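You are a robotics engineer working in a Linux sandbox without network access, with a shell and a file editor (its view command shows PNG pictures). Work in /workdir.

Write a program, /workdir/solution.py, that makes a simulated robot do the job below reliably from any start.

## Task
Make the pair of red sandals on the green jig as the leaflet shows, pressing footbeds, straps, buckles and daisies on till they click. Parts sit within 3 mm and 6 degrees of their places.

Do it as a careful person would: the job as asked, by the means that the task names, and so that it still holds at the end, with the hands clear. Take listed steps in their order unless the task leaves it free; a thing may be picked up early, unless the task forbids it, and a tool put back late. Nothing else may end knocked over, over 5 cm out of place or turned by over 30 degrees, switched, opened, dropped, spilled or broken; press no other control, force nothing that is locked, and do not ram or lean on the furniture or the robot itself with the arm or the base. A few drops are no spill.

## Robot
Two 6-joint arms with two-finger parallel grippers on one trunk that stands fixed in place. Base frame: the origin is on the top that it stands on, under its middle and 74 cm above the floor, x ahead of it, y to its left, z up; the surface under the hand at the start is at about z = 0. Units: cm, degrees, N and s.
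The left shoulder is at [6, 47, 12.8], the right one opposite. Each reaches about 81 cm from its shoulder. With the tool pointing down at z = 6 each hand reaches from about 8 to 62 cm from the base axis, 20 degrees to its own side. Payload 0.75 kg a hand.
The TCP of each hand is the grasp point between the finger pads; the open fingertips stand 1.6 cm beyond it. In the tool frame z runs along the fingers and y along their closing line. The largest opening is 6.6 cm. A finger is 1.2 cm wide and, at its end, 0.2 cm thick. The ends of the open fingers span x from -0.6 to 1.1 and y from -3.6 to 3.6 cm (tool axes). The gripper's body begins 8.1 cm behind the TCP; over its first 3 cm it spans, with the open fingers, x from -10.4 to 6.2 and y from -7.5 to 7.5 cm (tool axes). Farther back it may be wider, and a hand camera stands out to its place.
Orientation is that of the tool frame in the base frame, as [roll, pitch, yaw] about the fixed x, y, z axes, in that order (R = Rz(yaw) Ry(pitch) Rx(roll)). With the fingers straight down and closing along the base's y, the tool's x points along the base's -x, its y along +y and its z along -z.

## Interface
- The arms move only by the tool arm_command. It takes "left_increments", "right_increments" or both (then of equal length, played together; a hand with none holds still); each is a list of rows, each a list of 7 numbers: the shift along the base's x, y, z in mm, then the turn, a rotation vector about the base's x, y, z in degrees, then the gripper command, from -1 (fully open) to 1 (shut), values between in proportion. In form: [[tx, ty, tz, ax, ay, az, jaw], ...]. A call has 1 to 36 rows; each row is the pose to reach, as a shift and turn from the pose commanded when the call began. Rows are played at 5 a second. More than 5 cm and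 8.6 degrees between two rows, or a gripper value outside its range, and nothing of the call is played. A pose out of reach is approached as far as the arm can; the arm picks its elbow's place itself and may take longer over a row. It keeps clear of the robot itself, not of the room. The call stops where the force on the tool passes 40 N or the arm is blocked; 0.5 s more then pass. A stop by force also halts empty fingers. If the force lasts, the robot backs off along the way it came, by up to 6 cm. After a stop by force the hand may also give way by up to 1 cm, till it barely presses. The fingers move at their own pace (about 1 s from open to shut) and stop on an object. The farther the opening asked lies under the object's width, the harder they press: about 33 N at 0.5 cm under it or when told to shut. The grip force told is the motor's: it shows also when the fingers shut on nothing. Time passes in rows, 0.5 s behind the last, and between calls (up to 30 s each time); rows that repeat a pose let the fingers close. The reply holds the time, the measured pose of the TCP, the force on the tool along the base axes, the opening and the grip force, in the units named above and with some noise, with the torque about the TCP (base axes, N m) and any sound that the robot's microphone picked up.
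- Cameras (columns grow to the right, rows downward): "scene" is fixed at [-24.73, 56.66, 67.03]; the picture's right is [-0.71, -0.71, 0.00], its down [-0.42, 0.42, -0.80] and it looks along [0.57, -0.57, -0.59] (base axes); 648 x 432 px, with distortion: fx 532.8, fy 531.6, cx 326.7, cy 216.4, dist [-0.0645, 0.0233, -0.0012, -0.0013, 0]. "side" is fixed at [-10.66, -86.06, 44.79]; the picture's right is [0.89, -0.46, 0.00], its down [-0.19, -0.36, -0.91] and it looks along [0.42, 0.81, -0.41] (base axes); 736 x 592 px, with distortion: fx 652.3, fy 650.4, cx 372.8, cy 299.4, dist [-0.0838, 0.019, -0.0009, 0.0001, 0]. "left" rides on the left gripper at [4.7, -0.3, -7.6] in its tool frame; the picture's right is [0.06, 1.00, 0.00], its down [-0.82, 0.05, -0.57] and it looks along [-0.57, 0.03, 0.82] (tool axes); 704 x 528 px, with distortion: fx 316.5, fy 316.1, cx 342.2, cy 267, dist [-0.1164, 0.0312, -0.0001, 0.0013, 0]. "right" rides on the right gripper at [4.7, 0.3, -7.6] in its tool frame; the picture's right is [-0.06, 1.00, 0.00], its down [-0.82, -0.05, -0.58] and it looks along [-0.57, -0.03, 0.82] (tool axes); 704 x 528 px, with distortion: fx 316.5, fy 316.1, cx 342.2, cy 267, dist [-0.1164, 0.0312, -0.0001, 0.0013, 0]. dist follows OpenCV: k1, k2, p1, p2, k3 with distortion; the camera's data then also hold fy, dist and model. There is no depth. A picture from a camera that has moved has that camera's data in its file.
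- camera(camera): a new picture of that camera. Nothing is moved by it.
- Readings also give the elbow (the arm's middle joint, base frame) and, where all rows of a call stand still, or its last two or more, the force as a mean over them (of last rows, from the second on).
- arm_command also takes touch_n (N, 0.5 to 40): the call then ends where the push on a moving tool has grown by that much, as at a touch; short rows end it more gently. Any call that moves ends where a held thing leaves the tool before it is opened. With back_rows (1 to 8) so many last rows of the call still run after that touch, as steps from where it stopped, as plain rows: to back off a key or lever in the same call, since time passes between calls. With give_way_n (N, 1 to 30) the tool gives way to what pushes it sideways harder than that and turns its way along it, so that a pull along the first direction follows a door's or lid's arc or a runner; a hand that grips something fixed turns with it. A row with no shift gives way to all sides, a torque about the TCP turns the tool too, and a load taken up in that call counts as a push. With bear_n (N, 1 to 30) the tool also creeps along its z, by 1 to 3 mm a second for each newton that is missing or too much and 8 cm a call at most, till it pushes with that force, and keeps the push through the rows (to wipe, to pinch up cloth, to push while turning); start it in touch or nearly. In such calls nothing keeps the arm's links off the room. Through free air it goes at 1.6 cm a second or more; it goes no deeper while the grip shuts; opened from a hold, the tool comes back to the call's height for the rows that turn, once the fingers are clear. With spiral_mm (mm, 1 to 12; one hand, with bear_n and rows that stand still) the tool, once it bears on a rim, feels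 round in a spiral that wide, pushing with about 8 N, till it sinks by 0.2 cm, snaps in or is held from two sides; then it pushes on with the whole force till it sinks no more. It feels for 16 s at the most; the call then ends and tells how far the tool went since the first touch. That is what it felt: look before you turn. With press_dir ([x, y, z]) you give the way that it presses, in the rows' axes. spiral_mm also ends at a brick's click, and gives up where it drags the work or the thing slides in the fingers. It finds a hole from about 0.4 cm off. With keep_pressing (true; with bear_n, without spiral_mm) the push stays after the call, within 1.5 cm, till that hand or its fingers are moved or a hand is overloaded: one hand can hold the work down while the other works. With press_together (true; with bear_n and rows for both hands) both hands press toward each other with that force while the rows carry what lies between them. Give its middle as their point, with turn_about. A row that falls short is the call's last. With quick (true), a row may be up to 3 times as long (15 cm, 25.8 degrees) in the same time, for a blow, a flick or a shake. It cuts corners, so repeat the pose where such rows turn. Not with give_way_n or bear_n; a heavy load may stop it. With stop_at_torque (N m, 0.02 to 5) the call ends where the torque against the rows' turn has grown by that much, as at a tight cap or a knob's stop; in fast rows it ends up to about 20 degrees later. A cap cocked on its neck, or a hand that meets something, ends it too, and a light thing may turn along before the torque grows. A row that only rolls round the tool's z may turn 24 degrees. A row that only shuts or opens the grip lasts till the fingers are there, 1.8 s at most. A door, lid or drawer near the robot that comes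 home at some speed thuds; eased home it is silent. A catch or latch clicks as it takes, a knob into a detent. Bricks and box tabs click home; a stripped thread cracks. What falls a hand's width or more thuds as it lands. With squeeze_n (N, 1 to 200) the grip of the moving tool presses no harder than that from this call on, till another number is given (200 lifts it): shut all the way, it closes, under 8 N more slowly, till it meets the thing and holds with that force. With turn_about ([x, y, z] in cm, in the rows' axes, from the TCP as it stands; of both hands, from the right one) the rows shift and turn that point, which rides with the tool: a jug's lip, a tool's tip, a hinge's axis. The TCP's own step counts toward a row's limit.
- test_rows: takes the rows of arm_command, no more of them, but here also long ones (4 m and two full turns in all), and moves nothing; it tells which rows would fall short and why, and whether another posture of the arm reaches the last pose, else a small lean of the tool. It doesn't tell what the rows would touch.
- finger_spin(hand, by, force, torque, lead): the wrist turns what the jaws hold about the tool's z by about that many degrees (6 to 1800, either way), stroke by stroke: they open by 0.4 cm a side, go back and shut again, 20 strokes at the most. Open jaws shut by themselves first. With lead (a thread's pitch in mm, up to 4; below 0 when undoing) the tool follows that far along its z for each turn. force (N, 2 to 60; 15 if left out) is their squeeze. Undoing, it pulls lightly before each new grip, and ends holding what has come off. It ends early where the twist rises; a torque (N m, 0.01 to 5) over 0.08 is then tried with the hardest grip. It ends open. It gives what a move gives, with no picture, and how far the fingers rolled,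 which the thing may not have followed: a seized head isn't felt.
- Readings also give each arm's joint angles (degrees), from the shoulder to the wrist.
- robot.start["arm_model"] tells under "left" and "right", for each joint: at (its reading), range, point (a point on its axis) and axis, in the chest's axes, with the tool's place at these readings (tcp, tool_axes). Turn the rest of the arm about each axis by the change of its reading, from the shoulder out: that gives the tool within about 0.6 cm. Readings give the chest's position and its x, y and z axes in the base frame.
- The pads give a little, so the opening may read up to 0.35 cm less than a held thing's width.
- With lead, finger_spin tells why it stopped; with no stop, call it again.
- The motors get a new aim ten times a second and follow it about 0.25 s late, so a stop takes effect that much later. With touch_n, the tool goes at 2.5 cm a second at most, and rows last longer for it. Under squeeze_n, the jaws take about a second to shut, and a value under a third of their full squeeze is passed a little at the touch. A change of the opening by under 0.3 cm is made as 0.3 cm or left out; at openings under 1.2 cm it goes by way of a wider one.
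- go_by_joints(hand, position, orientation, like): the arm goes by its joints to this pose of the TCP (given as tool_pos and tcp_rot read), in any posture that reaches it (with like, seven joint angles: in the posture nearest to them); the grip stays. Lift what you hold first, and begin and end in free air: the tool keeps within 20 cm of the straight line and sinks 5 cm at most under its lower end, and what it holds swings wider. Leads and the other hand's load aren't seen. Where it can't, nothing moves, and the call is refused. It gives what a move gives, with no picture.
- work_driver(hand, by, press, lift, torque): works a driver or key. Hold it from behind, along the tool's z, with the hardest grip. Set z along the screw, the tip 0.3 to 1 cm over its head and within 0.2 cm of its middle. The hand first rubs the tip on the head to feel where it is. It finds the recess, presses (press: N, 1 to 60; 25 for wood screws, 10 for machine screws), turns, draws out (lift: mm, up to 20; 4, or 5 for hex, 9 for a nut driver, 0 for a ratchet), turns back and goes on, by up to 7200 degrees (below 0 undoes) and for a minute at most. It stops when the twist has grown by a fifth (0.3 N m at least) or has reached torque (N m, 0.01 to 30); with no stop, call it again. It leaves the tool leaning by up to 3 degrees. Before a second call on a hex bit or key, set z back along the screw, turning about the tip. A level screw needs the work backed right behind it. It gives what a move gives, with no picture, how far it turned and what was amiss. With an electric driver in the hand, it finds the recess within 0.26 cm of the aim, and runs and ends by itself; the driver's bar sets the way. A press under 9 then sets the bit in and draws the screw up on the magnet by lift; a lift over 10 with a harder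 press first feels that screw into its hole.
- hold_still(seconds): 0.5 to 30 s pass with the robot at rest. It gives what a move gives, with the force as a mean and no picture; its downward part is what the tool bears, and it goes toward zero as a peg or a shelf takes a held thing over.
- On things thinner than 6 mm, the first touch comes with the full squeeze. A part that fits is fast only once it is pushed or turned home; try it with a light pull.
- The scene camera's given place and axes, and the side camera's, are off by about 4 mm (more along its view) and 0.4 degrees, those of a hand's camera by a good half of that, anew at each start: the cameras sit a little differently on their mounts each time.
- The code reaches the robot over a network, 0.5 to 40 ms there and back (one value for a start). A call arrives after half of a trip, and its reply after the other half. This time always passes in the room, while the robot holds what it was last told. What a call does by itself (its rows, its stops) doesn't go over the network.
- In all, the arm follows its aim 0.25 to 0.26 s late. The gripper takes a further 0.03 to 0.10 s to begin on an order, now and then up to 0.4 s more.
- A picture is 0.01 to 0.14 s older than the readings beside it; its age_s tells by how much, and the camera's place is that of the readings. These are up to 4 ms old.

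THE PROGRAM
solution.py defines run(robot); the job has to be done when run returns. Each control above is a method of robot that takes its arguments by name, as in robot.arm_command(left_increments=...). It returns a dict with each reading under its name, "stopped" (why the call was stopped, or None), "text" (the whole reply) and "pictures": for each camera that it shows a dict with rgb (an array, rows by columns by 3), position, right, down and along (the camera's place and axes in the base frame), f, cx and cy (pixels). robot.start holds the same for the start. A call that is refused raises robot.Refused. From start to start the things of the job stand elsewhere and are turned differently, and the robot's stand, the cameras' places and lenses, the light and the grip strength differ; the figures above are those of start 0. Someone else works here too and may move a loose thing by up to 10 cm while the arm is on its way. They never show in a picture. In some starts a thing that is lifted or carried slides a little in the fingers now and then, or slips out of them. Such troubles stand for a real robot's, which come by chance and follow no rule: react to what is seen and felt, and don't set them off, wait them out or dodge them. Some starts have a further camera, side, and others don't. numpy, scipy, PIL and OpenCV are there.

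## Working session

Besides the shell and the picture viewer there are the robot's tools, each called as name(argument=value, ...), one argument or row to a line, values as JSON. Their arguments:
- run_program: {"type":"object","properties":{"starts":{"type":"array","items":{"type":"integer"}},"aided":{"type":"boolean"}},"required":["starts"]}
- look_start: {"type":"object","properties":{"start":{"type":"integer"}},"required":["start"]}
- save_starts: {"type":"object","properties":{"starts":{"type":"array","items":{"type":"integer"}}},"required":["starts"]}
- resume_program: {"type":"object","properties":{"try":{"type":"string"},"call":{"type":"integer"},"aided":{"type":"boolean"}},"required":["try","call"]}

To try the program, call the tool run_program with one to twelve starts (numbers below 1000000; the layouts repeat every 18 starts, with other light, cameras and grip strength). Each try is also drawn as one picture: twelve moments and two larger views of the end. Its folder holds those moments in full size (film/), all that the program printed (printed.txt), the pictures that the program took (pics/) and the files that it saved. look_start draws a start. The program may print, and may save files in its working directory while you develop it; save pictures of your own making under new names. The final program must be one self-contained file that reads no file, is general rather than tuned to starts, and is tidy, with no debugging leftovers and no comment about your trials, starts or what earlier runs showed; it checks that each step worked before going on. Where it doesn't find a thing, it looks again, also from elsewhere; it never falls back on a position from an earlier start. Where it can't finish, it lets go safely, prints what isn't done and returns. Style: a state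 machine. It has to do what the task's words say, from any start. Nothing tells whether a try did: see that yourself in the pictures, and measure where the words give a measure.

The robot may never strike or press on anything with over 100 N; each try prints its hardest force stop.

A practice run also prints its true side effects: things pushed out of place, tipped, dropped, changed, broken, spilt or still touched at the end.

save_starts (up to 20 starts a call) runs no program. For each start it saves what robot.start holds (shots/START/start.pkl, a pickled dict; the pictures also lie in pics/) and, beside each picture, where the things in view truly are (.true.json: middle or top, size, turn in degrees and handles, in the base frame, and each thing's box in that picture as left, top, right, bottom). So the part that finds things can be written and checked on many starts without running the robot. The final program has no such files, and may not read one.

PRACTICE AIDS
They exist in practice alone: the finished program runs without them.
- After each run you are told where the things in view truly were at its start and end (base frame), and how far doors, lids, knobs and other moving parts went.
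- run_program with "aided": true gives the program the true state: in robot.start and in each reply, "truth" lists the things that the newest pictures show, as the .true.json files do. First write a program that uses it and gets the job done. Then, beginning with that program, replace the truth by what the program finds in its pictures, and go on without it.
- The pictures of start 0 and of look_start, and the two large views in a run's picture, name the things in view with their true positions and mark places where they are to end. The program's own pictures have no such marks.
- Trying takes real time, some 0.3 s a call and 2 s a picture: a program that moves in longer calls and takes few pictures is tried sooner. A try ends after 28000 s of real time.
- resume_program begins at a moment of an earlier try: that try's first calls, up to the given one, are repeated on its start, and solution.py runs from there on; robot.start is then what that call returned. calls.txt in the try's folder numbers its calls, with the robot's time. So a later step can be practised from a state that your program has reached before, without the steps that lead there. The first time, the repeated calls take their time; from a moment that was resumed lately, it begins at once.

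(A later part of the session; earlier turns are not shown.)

```bash
cd /workdir && cat src/b_shapes.py src/c_vision.py
```

```text
# ---------------------------------------------------------------- shapes
# Left parts; x runs across the foot, y from heel to toe, z up from the underside.

RED, TAN, CREAM, GREEN, MINT, BROWN, WHITE, STEEL, YELLOW, BLACK, TABLE = range(11)
SOLE = [(-.04, -8.32), (1.53, -7.66), (2.32, -5.81), (2.45, -2.93), (2.59, -.86), (3, 1.89), (3.1, 4.46),
        (2.44, 7.18), (.66, 8.37), (-1.55, 7.5), (-2.87, 5.22), (-3.17, 2.57), (-2.9, .07), (-2.58, -3.21),
        (-2.39, -5.91), (-1.64, -7.65)]
PINS = [(1.61, -8.23), (3.49, 1.87), (2.94, 7.29), (-2.94, 6.3), (-3.58, 1.91), (-1.68, -8.23)]
PEGS = [(.06, -5.23), (.06, 3.55)]
NOTCHES = [(-5.15, -3.88, 2.16, -2.24), (-1.63, .64, 2.23, -2.44), (2.79, 4.47, 2.84, -2.77)]
FOOTPRINT = np.array([-5.48, .27, 1.7])
BOARD_TOP = .8


class Shape:
    """A mesh made of closed solids, each given as corners, triangles and colour."""

    def __init__(self, solids):
        self.solids = solids
        starts = np.cumsum([0] + [len(corners) for corners, _, _ in solids])
        self.corners = np.vstack([corners for corners, _, _ in solids])
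        self.faces = np.vstack([faces + start for start, (_, faces, _) in zip(starts, solids)])
        self.colours = np.concatenate([[colour] * len(faces) for _, faces, colour in solids])
        a, b, c = np.swapaxes(self.corners[self.faces], 0, 1)
        self.areas = np.linalg.norm(np.cross(b - a, c - a), axis=1) / 2
        self.normals = unit(np.cross(b - a, c - a))
        halves = self.faces[:, [0, 1, 1, 2, 2, 0]].reshape(-1, 2)
        order = np.lexsort((halves.max(1), halves.min(1)))
        self.edges, self.edge_faces = halves[order[::2]], order.reshape(-1, 2) // 3
        low, high = self.corners.min(0), self.corners.max(0)
        self.middle, self.radius = (low + high) / 2, np.linalg.norm(self.corners - (low + high) / 2, axis=1).max()

    def mirrored(self):
        return Shape([(corners * [-1, 1, 1], faces[:, ::-1], colour) for corners, faces, colour in self.solids])

    def squashed(self, share):
        return Shape([(corners * [share, 1, 1], faces, colour) for corners, faces, colour in self.solids])

    @functools.lru_cache(maxsize=None)
    def dots(self, gap):
        """Points about a gap apart all over the surface, with their faces."""
        count = int(self.areas.sum() / gap ** 2)
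        steps = np.arange(count) + .5
        faces = np.searchsorted(np.cumsum(self.areas), steps * gap ** 2)
        along, across = np.sqrt(steps * .7548777 % 1)[:, None], (steps * .5698403 % 1)[:, None]
        a, b, c = np.swapaxes(self.corners[self.faces[faces]], 0, 1)
        return a + along * (b - a + across * (c - b)), faces


def cross2(a, b):
    return a[..., 0] * b[..., 1] - a[..., 1] * b[..., 0]


def triangulate(outline):
    """Triangles that fill a counter-clockwise outline, by clipping ears."""
    left, triangles = list(range(len(outline))), []
    while len(left) > 3:
        points = outline[left]
        before, after = np.roll(points, 1, 0), np.roll(points, -1, 0)
        for k in np.argsort(np.linalg.norm(before - after, axis=1)):
            a, b, c = before[k], points[k], after[k]
            inside = np.min([cross2(q - p, points - p) for p, q in ((a, b), (b, c), (c, a))], axis=0) > 1e-9
            if cross2(b - a, c - b) > 1e-9 and not inside.any():
                break
        triangles.append([left[k - 1], left[k], left[(k + 1) % len(left)]])
        left.pop(k)
    return np.array(triangles + [left])


def loft(rings, colour, cap=None):
    """A solid through rings that run counter-clockwise as seen from the last one."""
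    rings = np.asarray(rings, float)
    count, size = rings.shape[:2]
    a = np.arange((count - 1) * size)
    b = a - a % size + (a + 1) % size
    cap = np.array([[0, k, k + 1] for k in range(1, size - 1)]) if cap is None else cap
    faces = np.vstack([np.c_[a, b, b + size], np.c_[a, b + size, a + size], cap[:, ::-1], cap + (count - 1) * size])
    return rings.reshape(-1, 3), faces, colour


def raised(outline, z):
    return np.c_[outline, np.broadcast_to(z, len(outline))]


def slab(outline, bottom, top, colour):
    return loft([raised(outline, bottom), raised(outline, top)], colour, triangulate(outline))


def spindle(centre, profile, colour, sides=12):
    circle = turn(2, np.arange(sides) * 360 / sides)[:, :2, 0]
    return loft([raised(centre + radius * circle, z) for radius, z in profile], colour)


def oblong(half_x, half_y, radius=.02, steps=2):
    signs = np.repeat([(1, 1), (-1, 1), (-1, -1), (1, -1)], steps, axis=0)
    angles = np.add.outer(np.arange(4) * 90, np.linspace(0, 90, steps)).ravel()
    return signs * [half_x - radius, half_y - radius] + radius * turn(2, angles)[:, :2, 0]


def outward(path):
    along = unit(np.gradient(path, axis=0))
    return np.c_[along[:, 1], -along[:, 0]]


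def sole_outline(grow=0., count=64):
    curve = CubicSpline(np.arange(len(SOLE) + 1), SOLE + SOLE[:1], bc_type='periodic')
    path = curve(np.arange(-1, count + 1) * len(SOLE) / count)
    return (path + grow * outward(path))[1:-1]


def band(path, sections):
    """Rings round a flat path; a section lies along the path's normal and across its plane."""
    return np.concatenate([path[:, None] + sections[..., :1] * outward(path)[:, None], sections[..., 1:]], -1)


def make_jig():
    top = FOOTPRINT[2]
    left = Shape([slab(sole_outline() + FOOTPRINT[:2], top - .01, top + .01, MINT)]
                 + [spindle(pin + FOOTPRINT[:2], [(.2, top), (.2, 2.3), (.06, 2.5)], STEEL, 6) for pin in PINS])
    return Shape([slab(oblong(11.5, 10.75, .1), 0, top, GREEN)] + left.solids + left.mirrored().solids)


def make_board():
    rails = [slab(oblong(3, .35) + place, BOARD_TOP, 1.5, TAN) for place in itertools.product((8.6, -1.15), (0, 9.2))]
    return Shape([slab(oblong(12.5, 14), 0, BOARD_TOP, BROWN)] + rails)


def make_outsole():
    pegs = [spindle(peg, [(.36, .8), (.36, 1.4), (.28, 1.5)], CREAM) for peg in PEGS]
    return Shape([slab(sole_outline(.09), 0, .91, CREAM)] + pegs)


def make_footbed():
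    outline = sole_outline(-.05, 256)
    tip = outline[:, 1].argmax()
    sides = []
    for side, (sign, rim) in enumerate(((1, outline[:tip + 1]), (-1, outline[:tip - 1:-1]))):
        rim = rim[sign * rim[:, 0] > .66 * (rim[:, 1] < 0) - 9 * (rim[:, 1] >= 0)]
        length = np.r_[0, np.cumsum(np.linalg.norm(np.diff(rim, axis=0), axis=1))]
        ends = np.reshape([-9, *np.array(NOTCHES)[:, :2].ravel(), 9], (4, 2))
        points = [(sign * .66, -7.97)]
        for k, count in enumerate((7, 3, 3, 9)):
            at = np.linspace(*np.interp(ends[k], rim[:, 1], length), count)
            points += zip(np.interp(at, length, rim[:, 0]), np.interp(at, length, rim[:, 1]))
            points += [(notch[2 + side], y) for notch in NOTCHES[k:k + 1] for y in notch[:2]]
        sides.append(np.array(points))
    notched = np.vstack([sides[0], sides[1][-2::-1]])
    return Shape([slab(sole_outline(-.05), 0, .85, TAN), slab(notched, .85, 1.75, TAN)])


def make_heel_strap():
    half = np.array([(2.4, 1.08), (2.19, -.46), (1.58, -1.37), (.78, -1.87)])
    knots = np.vstack([half * [-1, 1], (0, -2.03), half[::-1]])
    length = np.r_[0, np.cumsum(np.linalg.norm(np.diff(knots, axis=0), axis=1))]
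    bow = CubicSpline(length, knots, bc_type=((1, [0, -1]), (1, [0, 1])))(np.linspace(0, length[-1], 21))
    path = np.vstack([(-2.4, 2.2), bow, (2.4, 2.2)])
    section = oblong(.19, .825, .17, 3) + (0, 3.775)
    solids = [loft(band(path, np.tile(section, (len(path), 1, 1)))[:, ::-1], RED)]
    for place, size, tip in (((2.4, 1.6), (.19, .6), (.5, .8)), ((-2.4, 1.6), (.19, .6), (.5, .8)),
                             ((0, -2.03), (.6, .19), (.8, .5))):
        leg = oblong(*size)
        solids.append(loft([raised(leg * tip + place, 0), raised(leg + place, .21), raised(leg + place, 3.25)], RED))
    return Shape(solids)


def make_arch(half_span, spring, radii, half_width, slant, boss_top):
    """A strap over the foot: straight legs up to the spring, then a bow with these radii."""
    angles = np.linspace(0, 180, 23)
    radius = CubicSpline(np.linspace(0, 180, 11), [half_span, *radii, half_span], bc_type='clamped')(angles)
    bow = radius[:, None] * turn(2, angles)[:, :2, 0] + (0, spring)
    path = np.vstack([(half_span, 0), (half_span, .3), bow, (-half_span, .3), (-half_span, 0)])
    sections = np.tile(oblong(.18, half_width, .14, 3), (len(path), 1, 1))
    sections[[0, -1]] *= (.9, 1 - .18 / half_width)
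    rings = band(path, sections)[..., [0, 2, 1]]
    rings[..., 2] -= slant * rings[..., 1] * ramp(path[:, 1:], spring, path[:, 1].max())
    stud = [(r, boss_top + z) for r, z in ((.15, -.1), (.21, .27), (.17, .4), (.06, .48))]
    return Shape([loft(rings, RED), spindle((STUD_X, 0), [(.64, boss_top - .5), (.64, boss_top)], RED, 14),
                  spindle((STUD_X, 0), stud, STEEL, 10)])


def make_buckle():
    """A red core in two steel hoops, with a bar across its top."""
    circle, path = turn(2, np.arange(10) * 36)[:, :2, 0], oblong(1.038, .77, .296, 4)
    away = (path - oblong(.868, .6, .126, 4))[:, None]
    hoops = [np.dstack([path[:, None] + circle[:, :1] * away, np.tile(z + .17 * circle[:, 1], (len(path), 1))])
             for z in (.18, .63)]
    bar = [np.insert(.11 * circle + (0, .68), 1, y, axis=1) for y in (.77, -.77)]
    return Shape([loft(np.r_[hoop, hoop[:1]][:, ::-1], STEEL) for hoop in hoops] + [loft(bar, STEEL)]
                 + [slab(oblong(1.05, .75), 0, .55, RED), slab(path - away[:, 0], .55, .62, RED)])


def make_daisy():
    rays = turn(2, np.arange(48) * 7.5 - 22.5)[:, :2, 0]
    radii = np.tile([.79, .885, 1.01, 1.02, 1.01, .885], 8)[:, None]
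    rings = [raised((radii - inset) * rays, z) for inset, z in ((.13, 0), (0, .115), (0, .66), (.13, .76))]
    return Shape([loft(rings, WHITE, triangulate(radii * rays)),
                  spindle((0, 0), [(.4, .75), (.38, .86), (.25, .87), (.03, .9)], YELLOW, 16)])


def finger_rings(sections, opening):
    """Rings of the finger on the tool's +y side; a section is z and the limits of x and y."""
    return np.array([[(x0, y0, z), (x1, y0, z), (x1, y1, z), (x0, y1, z)]
                     for z, x0, x1, y0, y1 in sections]) + (0, .987 * opening / 2, 0)


def make_fingers(sections, opening):
    rings = finger_rings(sections, opening)
    return Shape([loft(rings, BLACK), loft(rings[:, ::-1] * [1, -1, 1], BLACK)])


STUD_X = -.29
FINGERTIP = [(-3.2, -1.94, 1.76, .49, 2.3), (1.6, -.16, .83, 0, .15)]
FINGER = [(-6.2, -2.6, 2.8, .2, 5.6), (-4.2, -2.3, 2.1, .5, 3.4)] + FINGERTIP
# ---------------------------------------------------------------- pictures

TABLE_GREY = 180
PALE = (TAN, CREAM, MINT, WHITE)
ANY = (-9, -8, 8, 9)
# Soft limits of log green, log red over green and log blue over green, against the table's colour.
LOOKS = {
    RED: [(ANY, (.3, .6, 8, 9), (-.6, -.4, 8, 9)), ((-.9, -.6, 8, 9), (.24, .38, 8, 9), (-.19, -.12, 8, 9))],
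    TAN: [((-.85, -.45, 8, 9), (.08, .14, .29, .42), (-.55, -.42, -.12, -.06)),
          (ANY, (.08, .14, .29, .42), (-.55, -.42, -.3, -.22))],
    CREAM: [((-1.6, -1, 8, 9), (-.02, .04, .11, .17), (-.26, -.17, -.06, -.02)),
            ((.15, .3, 8, 9), (-.05, -.01, .11, .17), (-.26, -.17, 0, .04))],
    GREEN: [((-9, -8, -.45, -.1), (-.45, -.33, -.1, -.04), (-.2, -.13, 0, .06))],
    MINT: [((-.75, -.35, 8, 9), (-.27, -.2, -.1, -.04), (-.17, -.11, -.03, .02))],
    BROWN: [((-9, -8, -.6, -.2), (.08, .17, .32, .45), (-.42, -.32, -.13, -.05))],
    WHITE: [((-1.4, -.8, 8, 9), (.005, .045, .11, .2), (-.2, -.09, .02, .07))],
    STEEL: [((-1.6, -1, 8, 9), (-.13, -.05, .14, .35), (-.12, -.05, .06, .12))],
    YELLOW: [((-1.6, -1, 8, 9), (0, .1, .35, .5), (-9, -8, -.6, -.38))],
    BLACK: [((-9, -8, -.9, -.4), ANY, ANY)],
    TABLE: [((-1.6, -1, 8, 9), (-.08, -.03, .02, .06), (-.08, -.03, .03, .08))],
}


@dataclass(eq=False)
class Body:
    shape: Shape
    pose: np.ndarray

    @property
    def middle(self):
        return apply(self.pose, self.shape.middle[None])[0]


def likeness(colour, rgb):
    """How well balanced pixels fit a colour, from 0 to 1."""
    red, green, blue = np.moveaxis(np.log((rgb + 6) / (TABLE_GREY + 6)), -1, 0)
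    traits = green, red - green, blue - green
    return np.max([np.prod([ramp(trait, a, b) * ramp(trait, d, c) for trait, (a, b, c, d) in zip(traits, box)], 0)
                   for box in LOOKS[colour]], 0)


@functools.lru_cache(maxsize=None)
def undistortion(width, height, f, fy, cx, cy, dist):
    """Maps to a slightly larger picture without distortion, its valid pixels and its centre."""
    size, centre = (width + 60, height + 44), np.array([cx + 30, cy + 22])
    columns, rows = cv2.initUndistortRectifyMap(
        np.array([[f, 0, cx], [0, fy, cy], [0, 0, 1]]), np.array(dist), None,
        np.array([[f, 0, centre[0]], [0, f, centre[1]], [0, 0, 1]]), size, cv2.CV_32FC1)
    valid = (columns > 3) & (columns < width - 4) & (rows > 3) & (rows < height - 4)
    return columns, rows, valid.astype(np.uint8), centre


def sample(image, pixels, how=cv2.INTER_LINEAR):
    """Values of an image at pixels (rows, columns, 2); zero outside it."""
    return cv2.remap(image, pixels.astype(np.float32), None, how)


class View:
    """A picture of a hand camera, with the joint angles at which it was taken."""

    def __init__(self, picture, linkage, joints, gains):
        height, width = picture['rgb'].shape[:2]
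        columns, rows, valid, self.centre = undistortion(
            width, height, *[picture[key] for key in ('f', 'fy', 'cx', 'cy')], tuple(picture['dist']))
        self.f, self.linkage, self.joints, self.gains = picture['f'], linkage, joints, gains
        self.image = cv2.remap(cv2.GaussianBlur(picture['rgb'], (0, 0), .6), columns, rows, cv2.INTER_CUBIC)
        self.free = valid.copy()
        self.located = None, None

    @property
    def tool(self):
        """Where the tool was, by the newest calibration."""
        if self.located[0] is not self.linkage.errors:
            self.located = self.linkage.errors, self.linkage.tool(self.joints)
        return self.located[1]

    @property
    def pose(self):
        return self.tool @ self.linkage.mount

    def pixels(self, points):
        """Pixels of points given in the camera's axes."""
        return points[..., :2] / np.maximum(points[..., 2:], .3) * self.f + self.centre

    def project(self, points):
        return self.pixels(apply(invert(self.pose), points))

    def colours(self, pixels):
        return sample(self.image, pixels) * self.gains

    def shows(self, pixels):
        return sample(self.free, pixels, cv2.INTER_NEAREST) > 0

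    def hide(self, points):
        """Takes the hull of these points out of the picture."""
        hull = cv2.convexHull(self.project(points).round().astype(np.int32))
        cv2.fillConvexPoly(self.free, hull, 0)
        cv2.polylines(self.free, [hull], True, 0, 7)

    def hide_fingers(self, sections, opening):
        rings = finger_rings(sections, opening)
        for side, k in itertools.product((1, -1), range(len(rings) - 1)):
            self.hide(apply(self.tool, rings[k:k + 2].reshape(-1, 3) * [1, side, 1]))

    def find_edges(self, pixels, normals, colours, reach):
        """How far along its normal each outline pixel's true edge lies, and how clear that edge is."""
        steps = np.arange(-reach - 3, reach + 4)
        line = pixels[:, None] + steps[:, None] * normals[:, None]
        beside = 1.2 * normals[:, None, ::-1] * (-1, 1)
        profile = (self.colours(line - beside) + self.colours(line) + self.colours(line + beside)) / 3
        change = profile[:, 2:] - profile[:, :-2]
        steel = colours[:, None] == STEEL
        steepness = np.where(steel, change @ (1, -.5, -.5), np.linalg.norm(change, axis=-1) / 2)
        before, here, after = steepness[:, 1:-3], steepness[:, 2:-2], steepness[:, 3:-1]
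        alike = np.zeros(profile.shape[:2])
        for colour in np.unique(colours):
            alike[colours == colour] = likeness(colour, profile[colours == colour])
        alike = np.where(steel, 1 - likeness(RED, profile), alike) if steel.any() else alike
        darker = change[:, 2:-2].sum(-1) < 0
        ends = np.maximum(1 - alike[:, 5:-1], np.isin(colours, PALE)[:, None] * np.where(darker, .7, .3))
        ends = np.where(colours[:, None] == BLACK, ~darker, ends)
        scores = (alike[:, 1:-5] * ends * ramp(here / (profile[:, 3:-3].mean(-1) + 25), .02, .12)
                  * (here >= before) * (here > after) * self.shows(line[:, 3:-3]))
        offsets = steps[3:-3] + .5 * (before - after) / np.minimum(before - 2 * here + after, -1e-6)
        best = np.arange(len(pixels)), (scores * np.exp(-.85 * (steps[3:-3] / reach) ** 2)).argmax(1)
        return np.clip(offsets[best], -reach - 1, reach + 1), scores[best]


class Aspect:
    """The side of a body that is turned to a camera."""

    def __init__(self, view, body):
        self.view, self.shape = view, body.shape
        in_camera = invert(view.pose) @ body.pose
        self.corners = apply(in_camera, self.shape.corners)
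        eye = invert(in_camera)[:3, 3]
        self.facing = ((eye - self.shape.corners[self.shape.faces[:, 0]]) * self.shape.normals).sum(1) > 0
        triangles = self.corners[self.shape.faces[self.facing]]
        walls = np.cross(triangles[:, [2, 0, 1]], triangles[:, [1, 2, 0]])
        self.volumes, self.walls = (walls[:, 0] * triangles[:, 0]).sum(1), walls.astype(np.float32)
        pixels = view.pixels(self.corners)
        self.low, self.high = pixels.min(0), pixels.max(0)

    def hits(self, pixels):
        """Which pixels' rays meet the body, at what depth and colour; the farthest first."""
        inside = np.flatnonzero(((pixels >= self.low) & (pixels <= self.high)).all(1))
        rays = raised((pixels[inside] - self.view.centre) / self.view.f, 1).astype(np.float32)
        a, b, c = [rays @ self.walls[:, k].T for k in range(3)]
        ray, face = np.nonzero(np.minimum(np.minimum(a, b), c) >= 0)
        depth = self.volumes[face] / (a[ray, face] + b[ray, face] + c[ray, face] + 1e-12)
        order = np.argsort(-depth)
        return inside[ray[order]], depth[order], self.shape.colours[self.facing][face[order]]

    def outline(self, aspects, step):
        """Points a step apart on the visible outline, with their pixels' normals and their colours.

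        Steel gleams too much to show its outline, save where it borders on red.
        """
        first, second = self.facing[self.shape.edge_faces.T]
        edges = np.vstack([self.shape.edges[first & ~second], self.shape.edges[second & ~first, ::-1]])
        faces = np.r_[self.shape.edge_faces[first & ~second, 0], self.shape.edge_faces[second & ~first, 1]]
        a, b = self.corners[edges[:, 0]], self.corners[edges[:, 1]]
        length = np.r_[0, np.cumsum(np.linalg.norm(np.cross(unit(a), unit(b)), axis=1) * self.view.f)]
        at = np.arange(step / 2, length[-1], step)
        k = np.searchsorted(length, at, 'right') - 1
        points = a[k] + (b[k] - a[k]) * ((at - length[k]) / np.diff(length)[k])[:, None]
        normals, colours = unit(np.cross(a[k], b[k])[:, :2]), self.shape.colours[faces[k]]
        pixels, z = self.view.pixels(points), points[:, 2]
        keep = (z > 2) & self.view.shows(pixels[None])[0] if len(z) else z > 2
        points, normals, colours, pixels, z = points[keep], normals[keep], colours[keep], pixels[keep], z[keep]
        (outer, inner), (behind, own) = np.reshape(
            cast(aspects, np.vstack([pixels + 1.5 * normals, pixels - .7 * normals])), (2, 2, -1))
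        keep = (own == colours) & (behind != colours) & (inner > z - .45) & (outer > z - .4)
        keep &= (colours != STEEL) | (behind == RED)
        inlaid = (colours == RED) & (behind == STEEL)
        normals[inlaid], colours[inlaid] = -normals[inlaid], STEEL
        return points[keep], normals[keep], colours[keep]


def cast(aspects, pixels):
    """Depth and colour of the nearest surface at each pixel."""
    depths, colours = np.full(len(pixels), 1e3), np.full(len(pixels), TABLE)
    for aspect in aspects:
        ray, depth, colour = aspect.hits(pixels)
        nearer = (depth > 0) & (depth < depths[ray])
        depths[ray[nearer]], colours[ray[nearer]] = depth[nearer], colour[nearer]
    return depths, colours


def in_line(view, bodies, group):
    """The bodies that may hide the group or lie behind it."""
    def cones(these):
        rays = np.reshape([body.middle for body in these], (-1, 3)) - view.pose[:3, 3]
        sines = np.array([body.shape.radius for body in these]) / np.linalg.norm(rays, axis=1)
        return unit(rays), np.arcsin(np.minimum(sines, 1))
    (rays, widths), (own_rays, own_widths) = cones(bodies), cones(group)
    near = (np.arccos(np.clip(rays @ own_rays.T, -1, 1)) < widths[:, None] + own_widths).any(1)
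    return [body for body, keep in zip(bodies, near) if keep and body not in group]


@dataclass
class Fit:
    carry: np.ndarray  # takes the bodies from where they were thought to where they are seen
    information: np.ndarray
    share: float  # of the visible outline that lies on edges
    count: int


def fit_edges(group, views, others, frame, spreads, reaches, step=4., bloom=.01):
    """Moves a rigid group of bodies onto the edges in the views.

    Spreads bound that move in the frame's axes; the outline may look about bloom pixels too large or too small.
    """
    scenery = [[Aspect(view, body) for body in in_line(view, others, group)] for view in views]
    moved, prior = np.eye(4), np.diag(np.r_[spreads, bloom] ** -2.)
    for reach in reaches:
        carry = frame @ moved @ invert(frame)
        rows = [np.zeros((0, 9))]
        for view, still in zip(views, scenery):
            aspects = [Aspect(view, Body(body.shape, carry @ body.pose)) for body in group]
            points, normals, colours = map(np.concatenate, zip(*[
                aspect.outline(aspects + still, step) for aspect in aspects]))
            if len(points):
                ways = view.f / points[:, 2:] * np.c_[normals, -(normals * points[:, :2]).sum(1) / points[:, 2]]
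                to_frame = invert(frame @ moved) @ view.pose
                ways = ways @ to_frame[:3, :3].T
                rows.append(np.c_[ways, np.cross(apply(to_frame, points), ways), np.ones(len(ways)),
                                  np.transpose(view.find_edges(view.pixels(points), normals, colours, reach))])
        rows = np.vstack(rows)
        slopes, offsets, clear = rows[:, :7], rows[:, 7], rows[:, 8] * (rows[:, 8] > .12)
        change, so_far = np.zeros(7), np.r_[to_twist(moved), 0]
        for scale in np.maximum(reach / np.array([1.5, 3, 5, 5]), .5):
            weights = clear / (1 + ((offsets - slopes @ change) / scale) ** 2) / (2 * scale) ** 2
            information = (slopes.T * weights) @ slopes
            change = np.linalg.solve(information + prior, slopes.T @ (weights * offsets) - prior @ so_far)
        moved = moved @ from_twist(change[:6])
    on_edge = (clear > 0) * ramp(abs(offsets - slopes @ change), 2, 1)
    return Fit(frame @ moved @ invert(frame), information[:6, :6], on_edge.sum() / (len(rows) + 5), len(rows))


def filling(body, views, others):
    """How well the pictures show the body's colours where they should be seen, from 0 to 1."""
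    alike, colours = [np.zeros(0)], [np.zeros(0, int)]
    for view in views:
        aspect = Aspect(view, body)
        pixels = level_grid(*np.linspace(aspect.low, aspect.high, 24).T, 0)[..., :2]
        rgb, pixels = view.colours(pixels)[view.shows(pixels)], pixels[view.shows(pixels)]
        depths, own = cast([aspect], pixels)
        seen = depths < cast([Aspect(view, other) for other in in_line(view, others, [body])], pixels)[0]
        for colour in np.unique(own[seen]):
            alike.append(likeness(colour, rgb[seen & (own == colour)]))
            colours.append(np.full(len(alike[-1]), colour))
    alike, colours = np.concatenate(alike), np.concatenate(colours)
    return min([alike[colours == colour].mean() for colour in np.unique(colours)
                if (colours == colour).mean() > .08], default=0)
```

```bash
cd /workdir && cat src/f_hand.py src/g_search.py src/j_plan.py
```

```text
# ---------------------------------------------------------------- arms

FULL_OPENING = 6.6
NEUTRAL = np.array([0, -8, 108, 0, 80, 0.])


class Blocked(Exception):
    """A move ended before its goal."""


def camera_pose(picture):
    axes = np.c_[picture['right'], picture['down'], picture['along']]
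    return pose(Rotation.from_matrix(axes).as_matrix(), picture['position'])


class Hand:
    """One arm, moved in true poses of the tool despite its sag, friction and misreadings."""

    def __init__(self, robot, name):
        self.robot, self.name = robot, name
        self.side = 1 if name == 'left' else -1
        self.shoulder = pose(at=np.round(np.add(robot.start['chest position'],
                                                robot.start['arm_model'][name]['point'][1]), 1))
        self.snapped = False  # a part was heard to click on, and not to pop off again
        self.read(robot.start)
        self.linkage = Linkage(self.shoulder, invert(self.reading) @ camera_pose(robot.start['pictures'][name]))
        self.aim, self.aim_is_exact = self.reading, False
        self.lag = np.zeros(6)  # what the joints were last found to fall short by, near this posture
        self.grip, self.gains = FULL_OPENING, np.ones(3, np.float32)

    def view(self):
        return View(self.robot.camera(camera=self.name)['pictures'][self.name], self.linkage, self.joints, self.gains)

    def learn_camera(self, views):
        """Balances the colours on the bare table, and finds the camera's mount from the fingers' edges."""
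        grid = level_grid(np.arange(8, 17, .5), self.side * np.arange(0, 28, .5), 0)
        rgb = np.vstack([view.colours(view.project(grid))[view.shows(view.project(grid))] for view in views])
        self.gains *= TABLE_GREY / np.median(rgb[rgb.min(1) > .5 * np.percentile(rgb, 90)], 0)
        mounts = []
        for view in map(copy.copy, views):
            view.free = view.free.copy()
            view.hide_fingers(FINGER[:-1], self.opening)
            fingers = Body(make_fingers(FINGERTIP, self.opening), view.tool)
            fit = fit_edges([fingers], [view], [], view.pose, spread(.3, .5), (20, 14, 10, 6, 3, 2), 3.)
            mounts.append((fit.share, to_twist(invert(self.linkage.mount) @ invert(fit.carry @ view.tool) @ view.pose)))
        best = sorted(mounts, key=lambda mount: -mount[0])[:5]
        self.linkage.mount = self.linkage.mount @ from_twist(np.median([twist for _, twist in best], 0))
        for view in views:
            view.hide_fingers(FINGER, self.opening)

    def read(self, reply):
        self.reading = pose(Rotation.from_euler('xyz', reply[self.name + '_tcp_rot'], degrees=True).as_matrix(),
                            reply[self.name + '_tool_pos'])
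        self.joints = solve_chain(invert(self.shoulder) @ self.reading)
        self.opening = reply[self.name + '_opening']
        self.force = np.array(reply.get(self.name + '_mean force', reply[self.name + '_wrist_force']))
        self.posture = reply[self.name + '_joint angles']
        heard = reply.get('heard', '')
        self.snapped = (self.snapped or 'snap' in heard) and 'pop' not in heard

    @property
    def tool(self):
        return self.linkage.tool(self.joints)

    def aims(self, joints, ways=0.):
        """Commands that bring the joints to these angles when they turn these ways."""
        sag, friction = np.swapaxes([sag_and_friction(row) for row in joints], 0, 1)
        return joints - sag + self.lag + friction * ways

    def rows(self, aims, origin):
        poses = self.shoulder @ chain(aims)[0]
        turns = Rotation.from_matrix(poses[:, :3, :3] @ origin[:3, :3].T).as_rotvec(degrees=True)
        for before, after in itertools.pairwise(turns):
            if np.linalg.norm(after - before) > 180:
                after -= 360 * unit(after)
        jaw = np.clip(1 - 2 * self.grip / FULL_OPENING, -1, 1)
        rows = np.c_[10 * (poses[:, :3, 3] - origin[:3, 3]), turns, np.full(len(poses), jaw)]
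        return {self.name + '_increments': rows.tolist()}, poses[-1]

    def play(self, aims, **options):
        for first in range(0, len(aims), 24):
            rows, last = self.rows(aims[first:first + 24], self.aim)
            reply = self.robot.arm_command(**rows, **options)
            self.aim = last
            self.read(reply)
            if reply['stopped'] or 'out of reach' in reply['text']:
                self.aim, self.aim_is_exact = self.reading, False
                raise Blocked(reply['stopped'] or 'out of reach')

    def recover_aim(self):
        """After a stop the commanded pose is known only roughly; a move by joints sets it anew."""
        if not self.aim_is_exact:
            self.aim = self.shoulder @ chain(self.aims([self.joints])[0])[0]
            angles = Rotation.from_matrix(self.aim[:3, :3]).as_euler('xyz', degrees=True)
            self.read(self.robot.go_by_joints(hand=self.name, position=self.aim[:3, 3].tolist(),
                                              orientation=angles.tolist(), like=list(self.posture)))
            self.aim_is_exact = True

    def follow(self, path, speed=3.5):
        """Runs along a dense path of joint angles, at most speed cm a row, easing in and out."""
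        poses = chain(path)[0]
        distance, angle = apart(poses[:-1], poses[1:])
        length = np.r_[0, np.cumsum(np.maximum(distance / speed, angle / min(6., 3 * speed)))]
        count = int(length[-1]) + 2
        pace = np.ones(count)
        pace[[0, -1]] = .5
        at = np.cumsum(pace) / pace.sum() * length[-1]
        joints = np.array([np.interp(at, length, column) for column in path.T]).T
        ways = np.clip(np.diff(joints, axis=0, prepend=path[:1]) / .05, -1, 1)
        self.play(np.vstack([self.aims(joints, ways), self.aims(joints[-1:], ways[-1]), self.aims(joints[-1:])]))

    def slide(self, goal, speed=1.):
        """Goes straight to the goal."""
        path = self.linkage.joints(between(self.tool, goal, np.linspace(0, 1, 12)))
        if not within_limits(path, -3).all():
            raise Blocked('out of reach')
        self.follow(path, speed)

    def settle(self, goal, tolerance=.06, tries=5):
        """Nudges the joints, in free air, until the fingertips rest at the goal."""
        wanted = self.linkage.joints(goal)
        for _ in range(tries):
            if self.miss(goal) < tolerance:
                break
            nudge = self.aims([wanted], np.clip((wanted - self.joints) / .04, -1, 1))
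            self.play(np.vstack([nudge, nudge, self.aims([wanted])]))
            self.lag = np.clip(self.lag + .6 * (wanted - self.joints), -.5, .5)

    def miss(self, goal):
        distance, angle = apart(self.tool @ shift(z=1.6), goal @ shift(z=1.6))
        return max(distance, angle / 10)

    def push(self, over, force):
        """Presses straight down with this force, from its present height over that pose."""
        joints = self.linkage.joints(shift(z=self.tool[2, 3] - over[2, 3]) @ over)
        tool, points, axes = chain(joints)
        give = np.cross(axes, tool[:3, 3] + TIP * tool[:3, 2] - points)[:, 2] / -STIFFNESS
        self.play(self.aims([joints] * 3, np.clip(give / .01, -1, 1)) + force * give)

    def set_grip(self, opening, rows=4, **options):
        self.grip = opening
        self.play(np.repeat(self.aims([self.joints]), rows, 0), **options)

    def detour(self, goal, shares, swerve=0.):
        """Joint angles to the goal, rising by these shares towards the neutral posture after and before the ends."""
        ends = np.array([self.joints, self.linkage.joints(goal)])
        neutral = np.where([True, False, False, False, False, True], ends, NEUTRAL) + swerve
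        vias = np.clip(ends + np.c_[list(shares)] * (neutral - ends), JOINT_LOW - 3, JOINT_HIGH + 3)
        return np.vstack([np.linspace(a, b, 1 + int(abs(b - a).max() / 1.5), endpoint=False)
                          for a, b in itertools.pairwise([ends[0], *vias, ends[1]])] + [ends[1]])

    def route(self, goal, room, points, levels, tight):
        """A path of joint angles to the goal that keeps these points of the tool clear, or None.

        Where it is tight, the path may swerve any way and pass closer to things.
        """
        if not within_limits(self.linkage.joints(goal), -3) or not room.roominess(goal[None], points, levels)[0]:
            return None
        ways = [(shares, 0.) for shares in sorted(itertools.product((0, .25, .55, 1), repeat=2), key=sum)]
        if tight:
            dice = np.random.default_rng(0)
            ways = [(dice.uniform(.1, 1, 2), dice.normal(0, (30, 20, 20, 25, 20, 50), (2, 6))) for _ in range(120)]
        refusals = 0
        for shares, swerve in ways:
            path = self.detour(goal, shares, swerve)
            poses = self.linkage.tool(path)
            travelled = np.r_[0, np.cumsum(apart(poses[:-1], poses[1:])[0])]
            from_ends = np.minimum(travelled, travelled[-1] - travelled)
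            roominess = room.roominess(poses, points, levels, np.minimum(.3 * from_ends, 2.5))
            needed = np.digitize(from_ends, (2, 6) if tight else (1, 3, 6))
            if (roominess >= needed)[travelled > 1].all() and min(shares) >= refusals / (8 if tight else 2):
                if self.can_follow(path[::-4][::-1]):
                    return path
                refusals += 1
        return None

    def can_follow(self, path):
        """Whether the robot would keep clear of itself on this path."""
        picks = np.unique(np.linspace(0, len(path) - 1, 30).round().astype(int))
        rows, _ = self.rows(self.aims(path[picks]), self.aim)
        return 'fall short' not in self.robot.test_rows(**rows)['text']

    def viewpoints(self, target, distance, heading, pitch):
        """Tool poses that show the target above the fingertips, those most like the wish first."""
        turns, leans, nearer = [grid.ravel() for grid in np.meshgrid(
            np.arange(-180, 180, 15), np.arange(-30, 46, 7.5), (1, .85, .7, 1.2))]
        cameras = pose(down(heading + turns, pitch + leans)) @ self.linkage.mount
        cameras[:, :3, 3] = target - distance * nearer[:, None] * (cameras[:, :3, :3] @ unit(np.array([0, -.36, 1])))
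        tools = cameras @ invert(self.linkage.mount)
        order = np.argsort((turns / 35) ** 2 + (leans / 14) ** 2 + (np.log(nearer) / .17) ** 2)
        return tools[order[within_limits(self.linkage.joints(tools), 3)[order]]]

    def upright_poses(self):
        """The tool's pose with the fingers straight down, turned as little as possible first."""
        return pose(down(yaw_of(self.tool) + 180 + np.array([0, 45, -45, 90, -90, 180])), self.tool[:3, 3])
# ---------------------------------------------------------------- searching

def evidence(view, points, colours, others):
    """For each colour, how much better it explains the picture at these points than the known things do."""
    pixels = view.project(points)
    rgb, shown = view.colours(pixels), view.shows(pixels)
    known = cast([Aspect(view, body) for body in others], pixels[shown])[1]
    explained = np.zeros(len(known))
    for colour in np.unique(known):
        explained[known == colour] = likeness(colour, rgb[shown][known == colour])
    out = np.zeros(points.shape[:-1] + (len(colours),), np.float32)
    out[shown] = np.transpose([likeness(colour, rgb[shown]) - explained for colour in colours])
    return out, shown


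def sees(view, point, lowest=.55):
    ray = view.pose[:3, 3] - point
    return ray[2] > lowest * np.linalg.norm(ray) and view.shows(view.project(point[None])[None])[0, 0]


def best_views(views, point, count):
    """The nearest views of a point, chosen to look from different sides."""
    left, chosen = [view for view in views if sees(view, point)], []
    while left and len(chosen) < count:
        def cost(view):
            ray = view.pose[:3, 3] - point
            repeats = sum(ramp(unit(ray) @ unit(other.pose[:3, 3] - point), .92, 1) for other in chosen)
            return np.linalg.norm(ray) * (1 + .5 * repeats)
        chosen.append(min(left, key=cost))
        left.remove(chosen[-1])
    return chosen


def seeds(colour, size, heights, views, others, area, count, room=None):
    """Places in the area where the views agree on unexplained patches of a colour."""
    cell = np.clip(size / 8, .3, 1)
    xs, ys = np.arange(*area[0], cell), np.arange(*area[1], cell)
    layers = []
    for z in heights:
        grid, total, weight = level_grid(xs, ys, z), 0, .5
        for view in views:
            pixels = view.project(grid)
            near = view.shows(pixels) * ramp(unit(view.pose[:3, 3] - grid)[..., 2], .45, .7)
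            total, weight = total + near * likeness(colour, view.colours(pixels)), weight + near
        layers.append(ramp(total / weight, .25, .6))
    found = np.max(layers, 0) * (room.ground(grid, 3) < BASE_TOP - .5 if room else 1)
    for body in others:
        dots, faces = body.shape.dots(.25)
        cells = ((apply(body.pose, dots[body.shape.colours[faces] == colour])[:, :2] - (xs[0], ys[0])) / cell).round()
        taken = np.zeros(found.shape, bool)
        taken[tuple(cells[((cells >= 0) & (cells < found.shape)).all(1)].astype(int).T)] = True
        found[ndimage.binary_dilation(taken, np.ones((3, 3)))] = 0
    found = ndimage.gaussian_filter(found, size / 3 / cell, mode='constant')
    floor, places = max(.1 * found.max(), .01), []
    while found.max() > floor and len(places) < count:
        i, j = np.unravel_index(found.argmax(), found.shape)
        places.append(np.array([xs[i], ys[j]]))
        found[np.hypot(xs[:, None] - xs[i], ys - ys[j]) < .9 * size] = 0
    return places


def silhouettes(shape, poses, view, centre, cell, half, colours):
    """The shape at each pose as the view would see it on the level plane through the centre."""
    dots, faces = shape.dots(round(cell / 1.7, 2))
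    eye, side = view.pose[:3, 3], 2 * half + 1
    towards = ((invert(poses) @ np.r_[eye, 1])[:, :3] - shape.middle) @ shape.normals[faces].T > 0
    rays = (apply(poses, dots) - eye).astype(np.float32)
    cells = (eye[:2] - centre[:2] + rays[..., :2] * (centre[2] - eye[2]) / rays[..., 2:]) / cell + half + .5
    which, dot = np.nonzero(towards & ((cells >= 0) & (cells < side)).all(-1))
    labels = np.full((len(poses), side, side), -1, np.int8)
    labels[(which, *cells[which, dot].astype(int).T)] = shape.colours[faces[dot]]
    return (labels[:, None] == np.reshape(colours, (-1, 1, 1))).reshape(len(poses), -1).astype(np.float32)


def guesses(shape, rotations, place, floors, views, others, count):
    """Poses near a place, resting on one of the floors, whose silhouettes explain the views best."""
    cell, half, travel = max(.12, shape.radius / 15), 19, 10
    colours = np.unique(shape.colours)
    rotations, floors = np.tile(rotations, (len(floors), 1, 1)), np.repeat(floors, len(rotations))
    heights = floors - ((shape.corners - shape.middle) @ rotations[:, 2].T).min(0)
    poses = pose(rotations, raised(np.tile(place, (len(heights), 1)), heights)) @ shift(*-shape.middle)
    centre = np.r_[place, heights.min()]
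    steps = cell * np.arange(-half - travel, half + travel + 1)
    grid = level_grid(place[0] + steps, place[1] + steps, centre[2])
    near = [body for body in others if np.linalg.norm(body.middle - centre) < body.shape.radius + steps[-1] + 4]
    scores = np.zeros(((2 * travel + 1) ** 2, len(poses)))
    for view in views:
        windows = np.lib.stride_tricks.sliding_window_view(evidence(view, grid, colours, near)[0],
                                                           (2 * half + 1,) * 2, (0, 1))
        scores += windows.reshape(len(scores), -1) @ silhouettes(shape, poses, view, centre, cell, half, colours).T
    poses[:, :2, 3] += cell * (np.transpose(np.divmod(scores.argmax(0), 2 * travel + 1)) - travel)
    scores, chosen = scores.max(0) * cell ** 2 / max(1, len(views)), []
    for k in np.argsort(-scores):
        distance, angle = apart(np.array([p for _, p in chosen] + [poses[k]]), poses[k])
        if len(chosen) < count and scores[k] > 0 and ((angle > 28) | (distance > .5 * shape.radius))[:-1].all():
            chosen.append((scores[k], poses[k]))
    return chosen
# ---------------------------------------------------------------- planning

STAND_OFF = 4.5
STEP_COST = 8.
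SIGHT = unit(np.array([-4.4, 0, 9]))  # from the camera to the fingertips, in the tool's axes


@dataclass
class Step:
    """One carry of a part: to its seat, or to a place from which it can be taken better."""
    hand: Hand
    grasp: Grasp
    goal: np.ndarray
    seats: bool


def posture_cost(hand, tools):
    """How awkward tool poses are for an arm; infinite where it can't take them."""
    joints = hand.linkage.joints(tools)
    slack = np.minimum(joints - JOINT_LOW, JOINT_HIGH - joints)
    from_base = np.linalg.norm(tools[..., :2, 3] - hand.shoulder[:2, 3], axis=-1)
    cost = (4 * (ramp(slack, 25, 0) ** 2 * (1, 1, 1, 1, 1, .3)).sum(-1) + 4 * ramp(from_base, 22, 12)
            + (np.degrees(np.arccos(np.clip(-tools[..., 2, 2], -1, 1))) / 28) ** 2)
    return np.where(within_limits(joints, 2), cost, np.inf)


def grasp_costs(hands, grasps, poses, room):
    """Cost of each hand and grasp for taking or leaving a part at each of the poses."""
    costs = np.full((len(poses), len(hands), len(grasps)), np.inf)
    for g, grasp in enumerate(grasps):
        tools = poses @ grasp.tool
        which = np.flatnonzero(tools[:, 2, 2] < -.45)
        postures = np.transpose([np.max([posture_cost(hand, at) for at in (
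            tools[which], grasp.backed_off(tools[which], STAND_OFF), shift(z=STAND_OFF) @ tools[which])], 0)
            for hand in hands])
        reached = np.isfinite(postures).any(1)
        which, postures = which[reached], postures[reached]
        roominess = np.full(len(which), 3)
        for distance in (0, 1.2, 3):
            free = roominess > 0
            roominess[free] = np.minimum(roominess[free], room.roominess(
                grasp.backed_off(tools[which[free]], distance), *gripper_points(grasp.gap)))
        costs[which, :, g] = postures + grasp.cost / 2 + np.array([np.inf, 4, 1, 0])[roominess, None]
    return costs


def free_spots(part, room, hands):
    """Roomy level places for setting a part down: some near each arm and some between them."""
    grid = level_grid(np.arange(8, 50, 1.), np.arange(-45, 46, 1.), 0)
    ground = room.ground(grid)
    size = 2 * int(part.shape.radius + 1.2) + 1
    level = (ndimage.maximum_filter(ground, size) - ndimage.minimum_filter(ground, size) < .05) & (ground < 1.2)
    space = ndimage.distance_transform_edt(ground < 2)
    grid[..., 2] = ground
    spots = []
    for wish in [(14, 0)] + [hand.shoulder[:2, 3] + (x, -hand.side * y) for hand in hands
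                             for x, y in ((8, 28), (28, 14))]:
        merit = np.where(level, 3 * np.minimum(space, 9) - np.linalg.norm(grid[..., :2] - wish, axis=-1), -np.inf)
        if np.isfinite(merit.max()):
            spots.append(grid[np.unravel_index(merit.argmax(), merit.shape)].copy())
            level &= np.linalg.norm(grid[..., :2] - spots[-1][:2], axis=-1) > 4
    return spots


def resting_poses(part, spots):
    """The part at each spot, turned all ways, on each side on which it rests safely."""
    leans = [turn(0, x) @ turn(1, y) for x, y in part.kind.leans if x % 90 == y % 90 == 0]
    rotations = (turn(2, np.arange(0, 360, 20))[:, None] @ leans).reshape(-1, 3, 3)
    heights = -((part.shape.corners - part.shape.middle) @ rotations[:, 2].T).min(0)
    return np.vstack([pose(rotations, spot + np.outer(heights, (0, 0, 1))) @ shift(*-part.shape.middle)
                      for spot in spots])


class Planner:
    """Finds the cheapest way of a part to its seat, by way of other places if need be."""

    def __init__(self, part, seat, hands, room, under_way=None):
        self.part, self.hands, self.room = part, hands, room
        self.grasps = part.grasps() + ([under_way.grasp] if under_way else [])
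        seats = seat @ pose(turn(2, np.arange(part.kind.folds) * 360 / part.kind.folds))
        self.poses, self.first_rest = np.vstack([part.pose[None], seats]), 1 + len(seats)
        self.costs = grasp_costs(hands, self.grasps, self.poses, room)
        downward = 80 * SIGHT if part.kind.small else np.array([0, 0, 25])
        self.costs[1:] += [np.linalg.norm(downward) + grasp.tool[2, :3] @ downward + grasp.cost
                           for grasp in self.grasps]
        if under_way:
            self.costs[0] = np.inf
            self.costs[0, hands.index(under_way.hand), -1] = 0

    def bar_seats(self):
        """The part has to be set down and taken anew before it goes to its seat."""
        self.costs[1:self.first_rest, :, -1] = np.inf

    def first_step(self):
        direct = (self.costs[0] + self.costs[1:self.first_rest].min(0)).min()
        if direct > STEP_COST + 4 and len(self.poses) == self.first_rest:
            rests = resting_poses(self.part, free_spots(self.part, self.room, self.hands))
            self.poses = np.vstack([self.poses, rests])
            self.costs = np.vstack([self.costs, grasp_costs(self.hands, self.grasps, rests, self.room)])
        to_go = np.full(len(self.poses), np.inf)
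        for _ in range(5):
            to_go[0], to_go[1:self.first_rest] = np.inf, 0
            onward = self.costs + to_go[:, None, None]
            to_go = (self.costs + onward.min(0)).min((1, 2)) + STEP_COST
        totals = self.costs[0] + onward.min(0)
        if not np.isfinite(totals.min()):
            return None
        h, g = np.unravel_index(totals.argmin(), totals.shape)
        goal = onward[:, h, g].argmin()
        self.chosen = np.array([0, goal]), h, g
        return Step(self.hands[h], self.grasps[g], self.poses[goal], goal < self.first_rest)

    def rule_out(self, ends):
        """Bars the last step's grasp at its start, its goal or both."""
        nodes, h, g = self.chosen
        self.costs[nodes[ends], h, g] = np.inf
```

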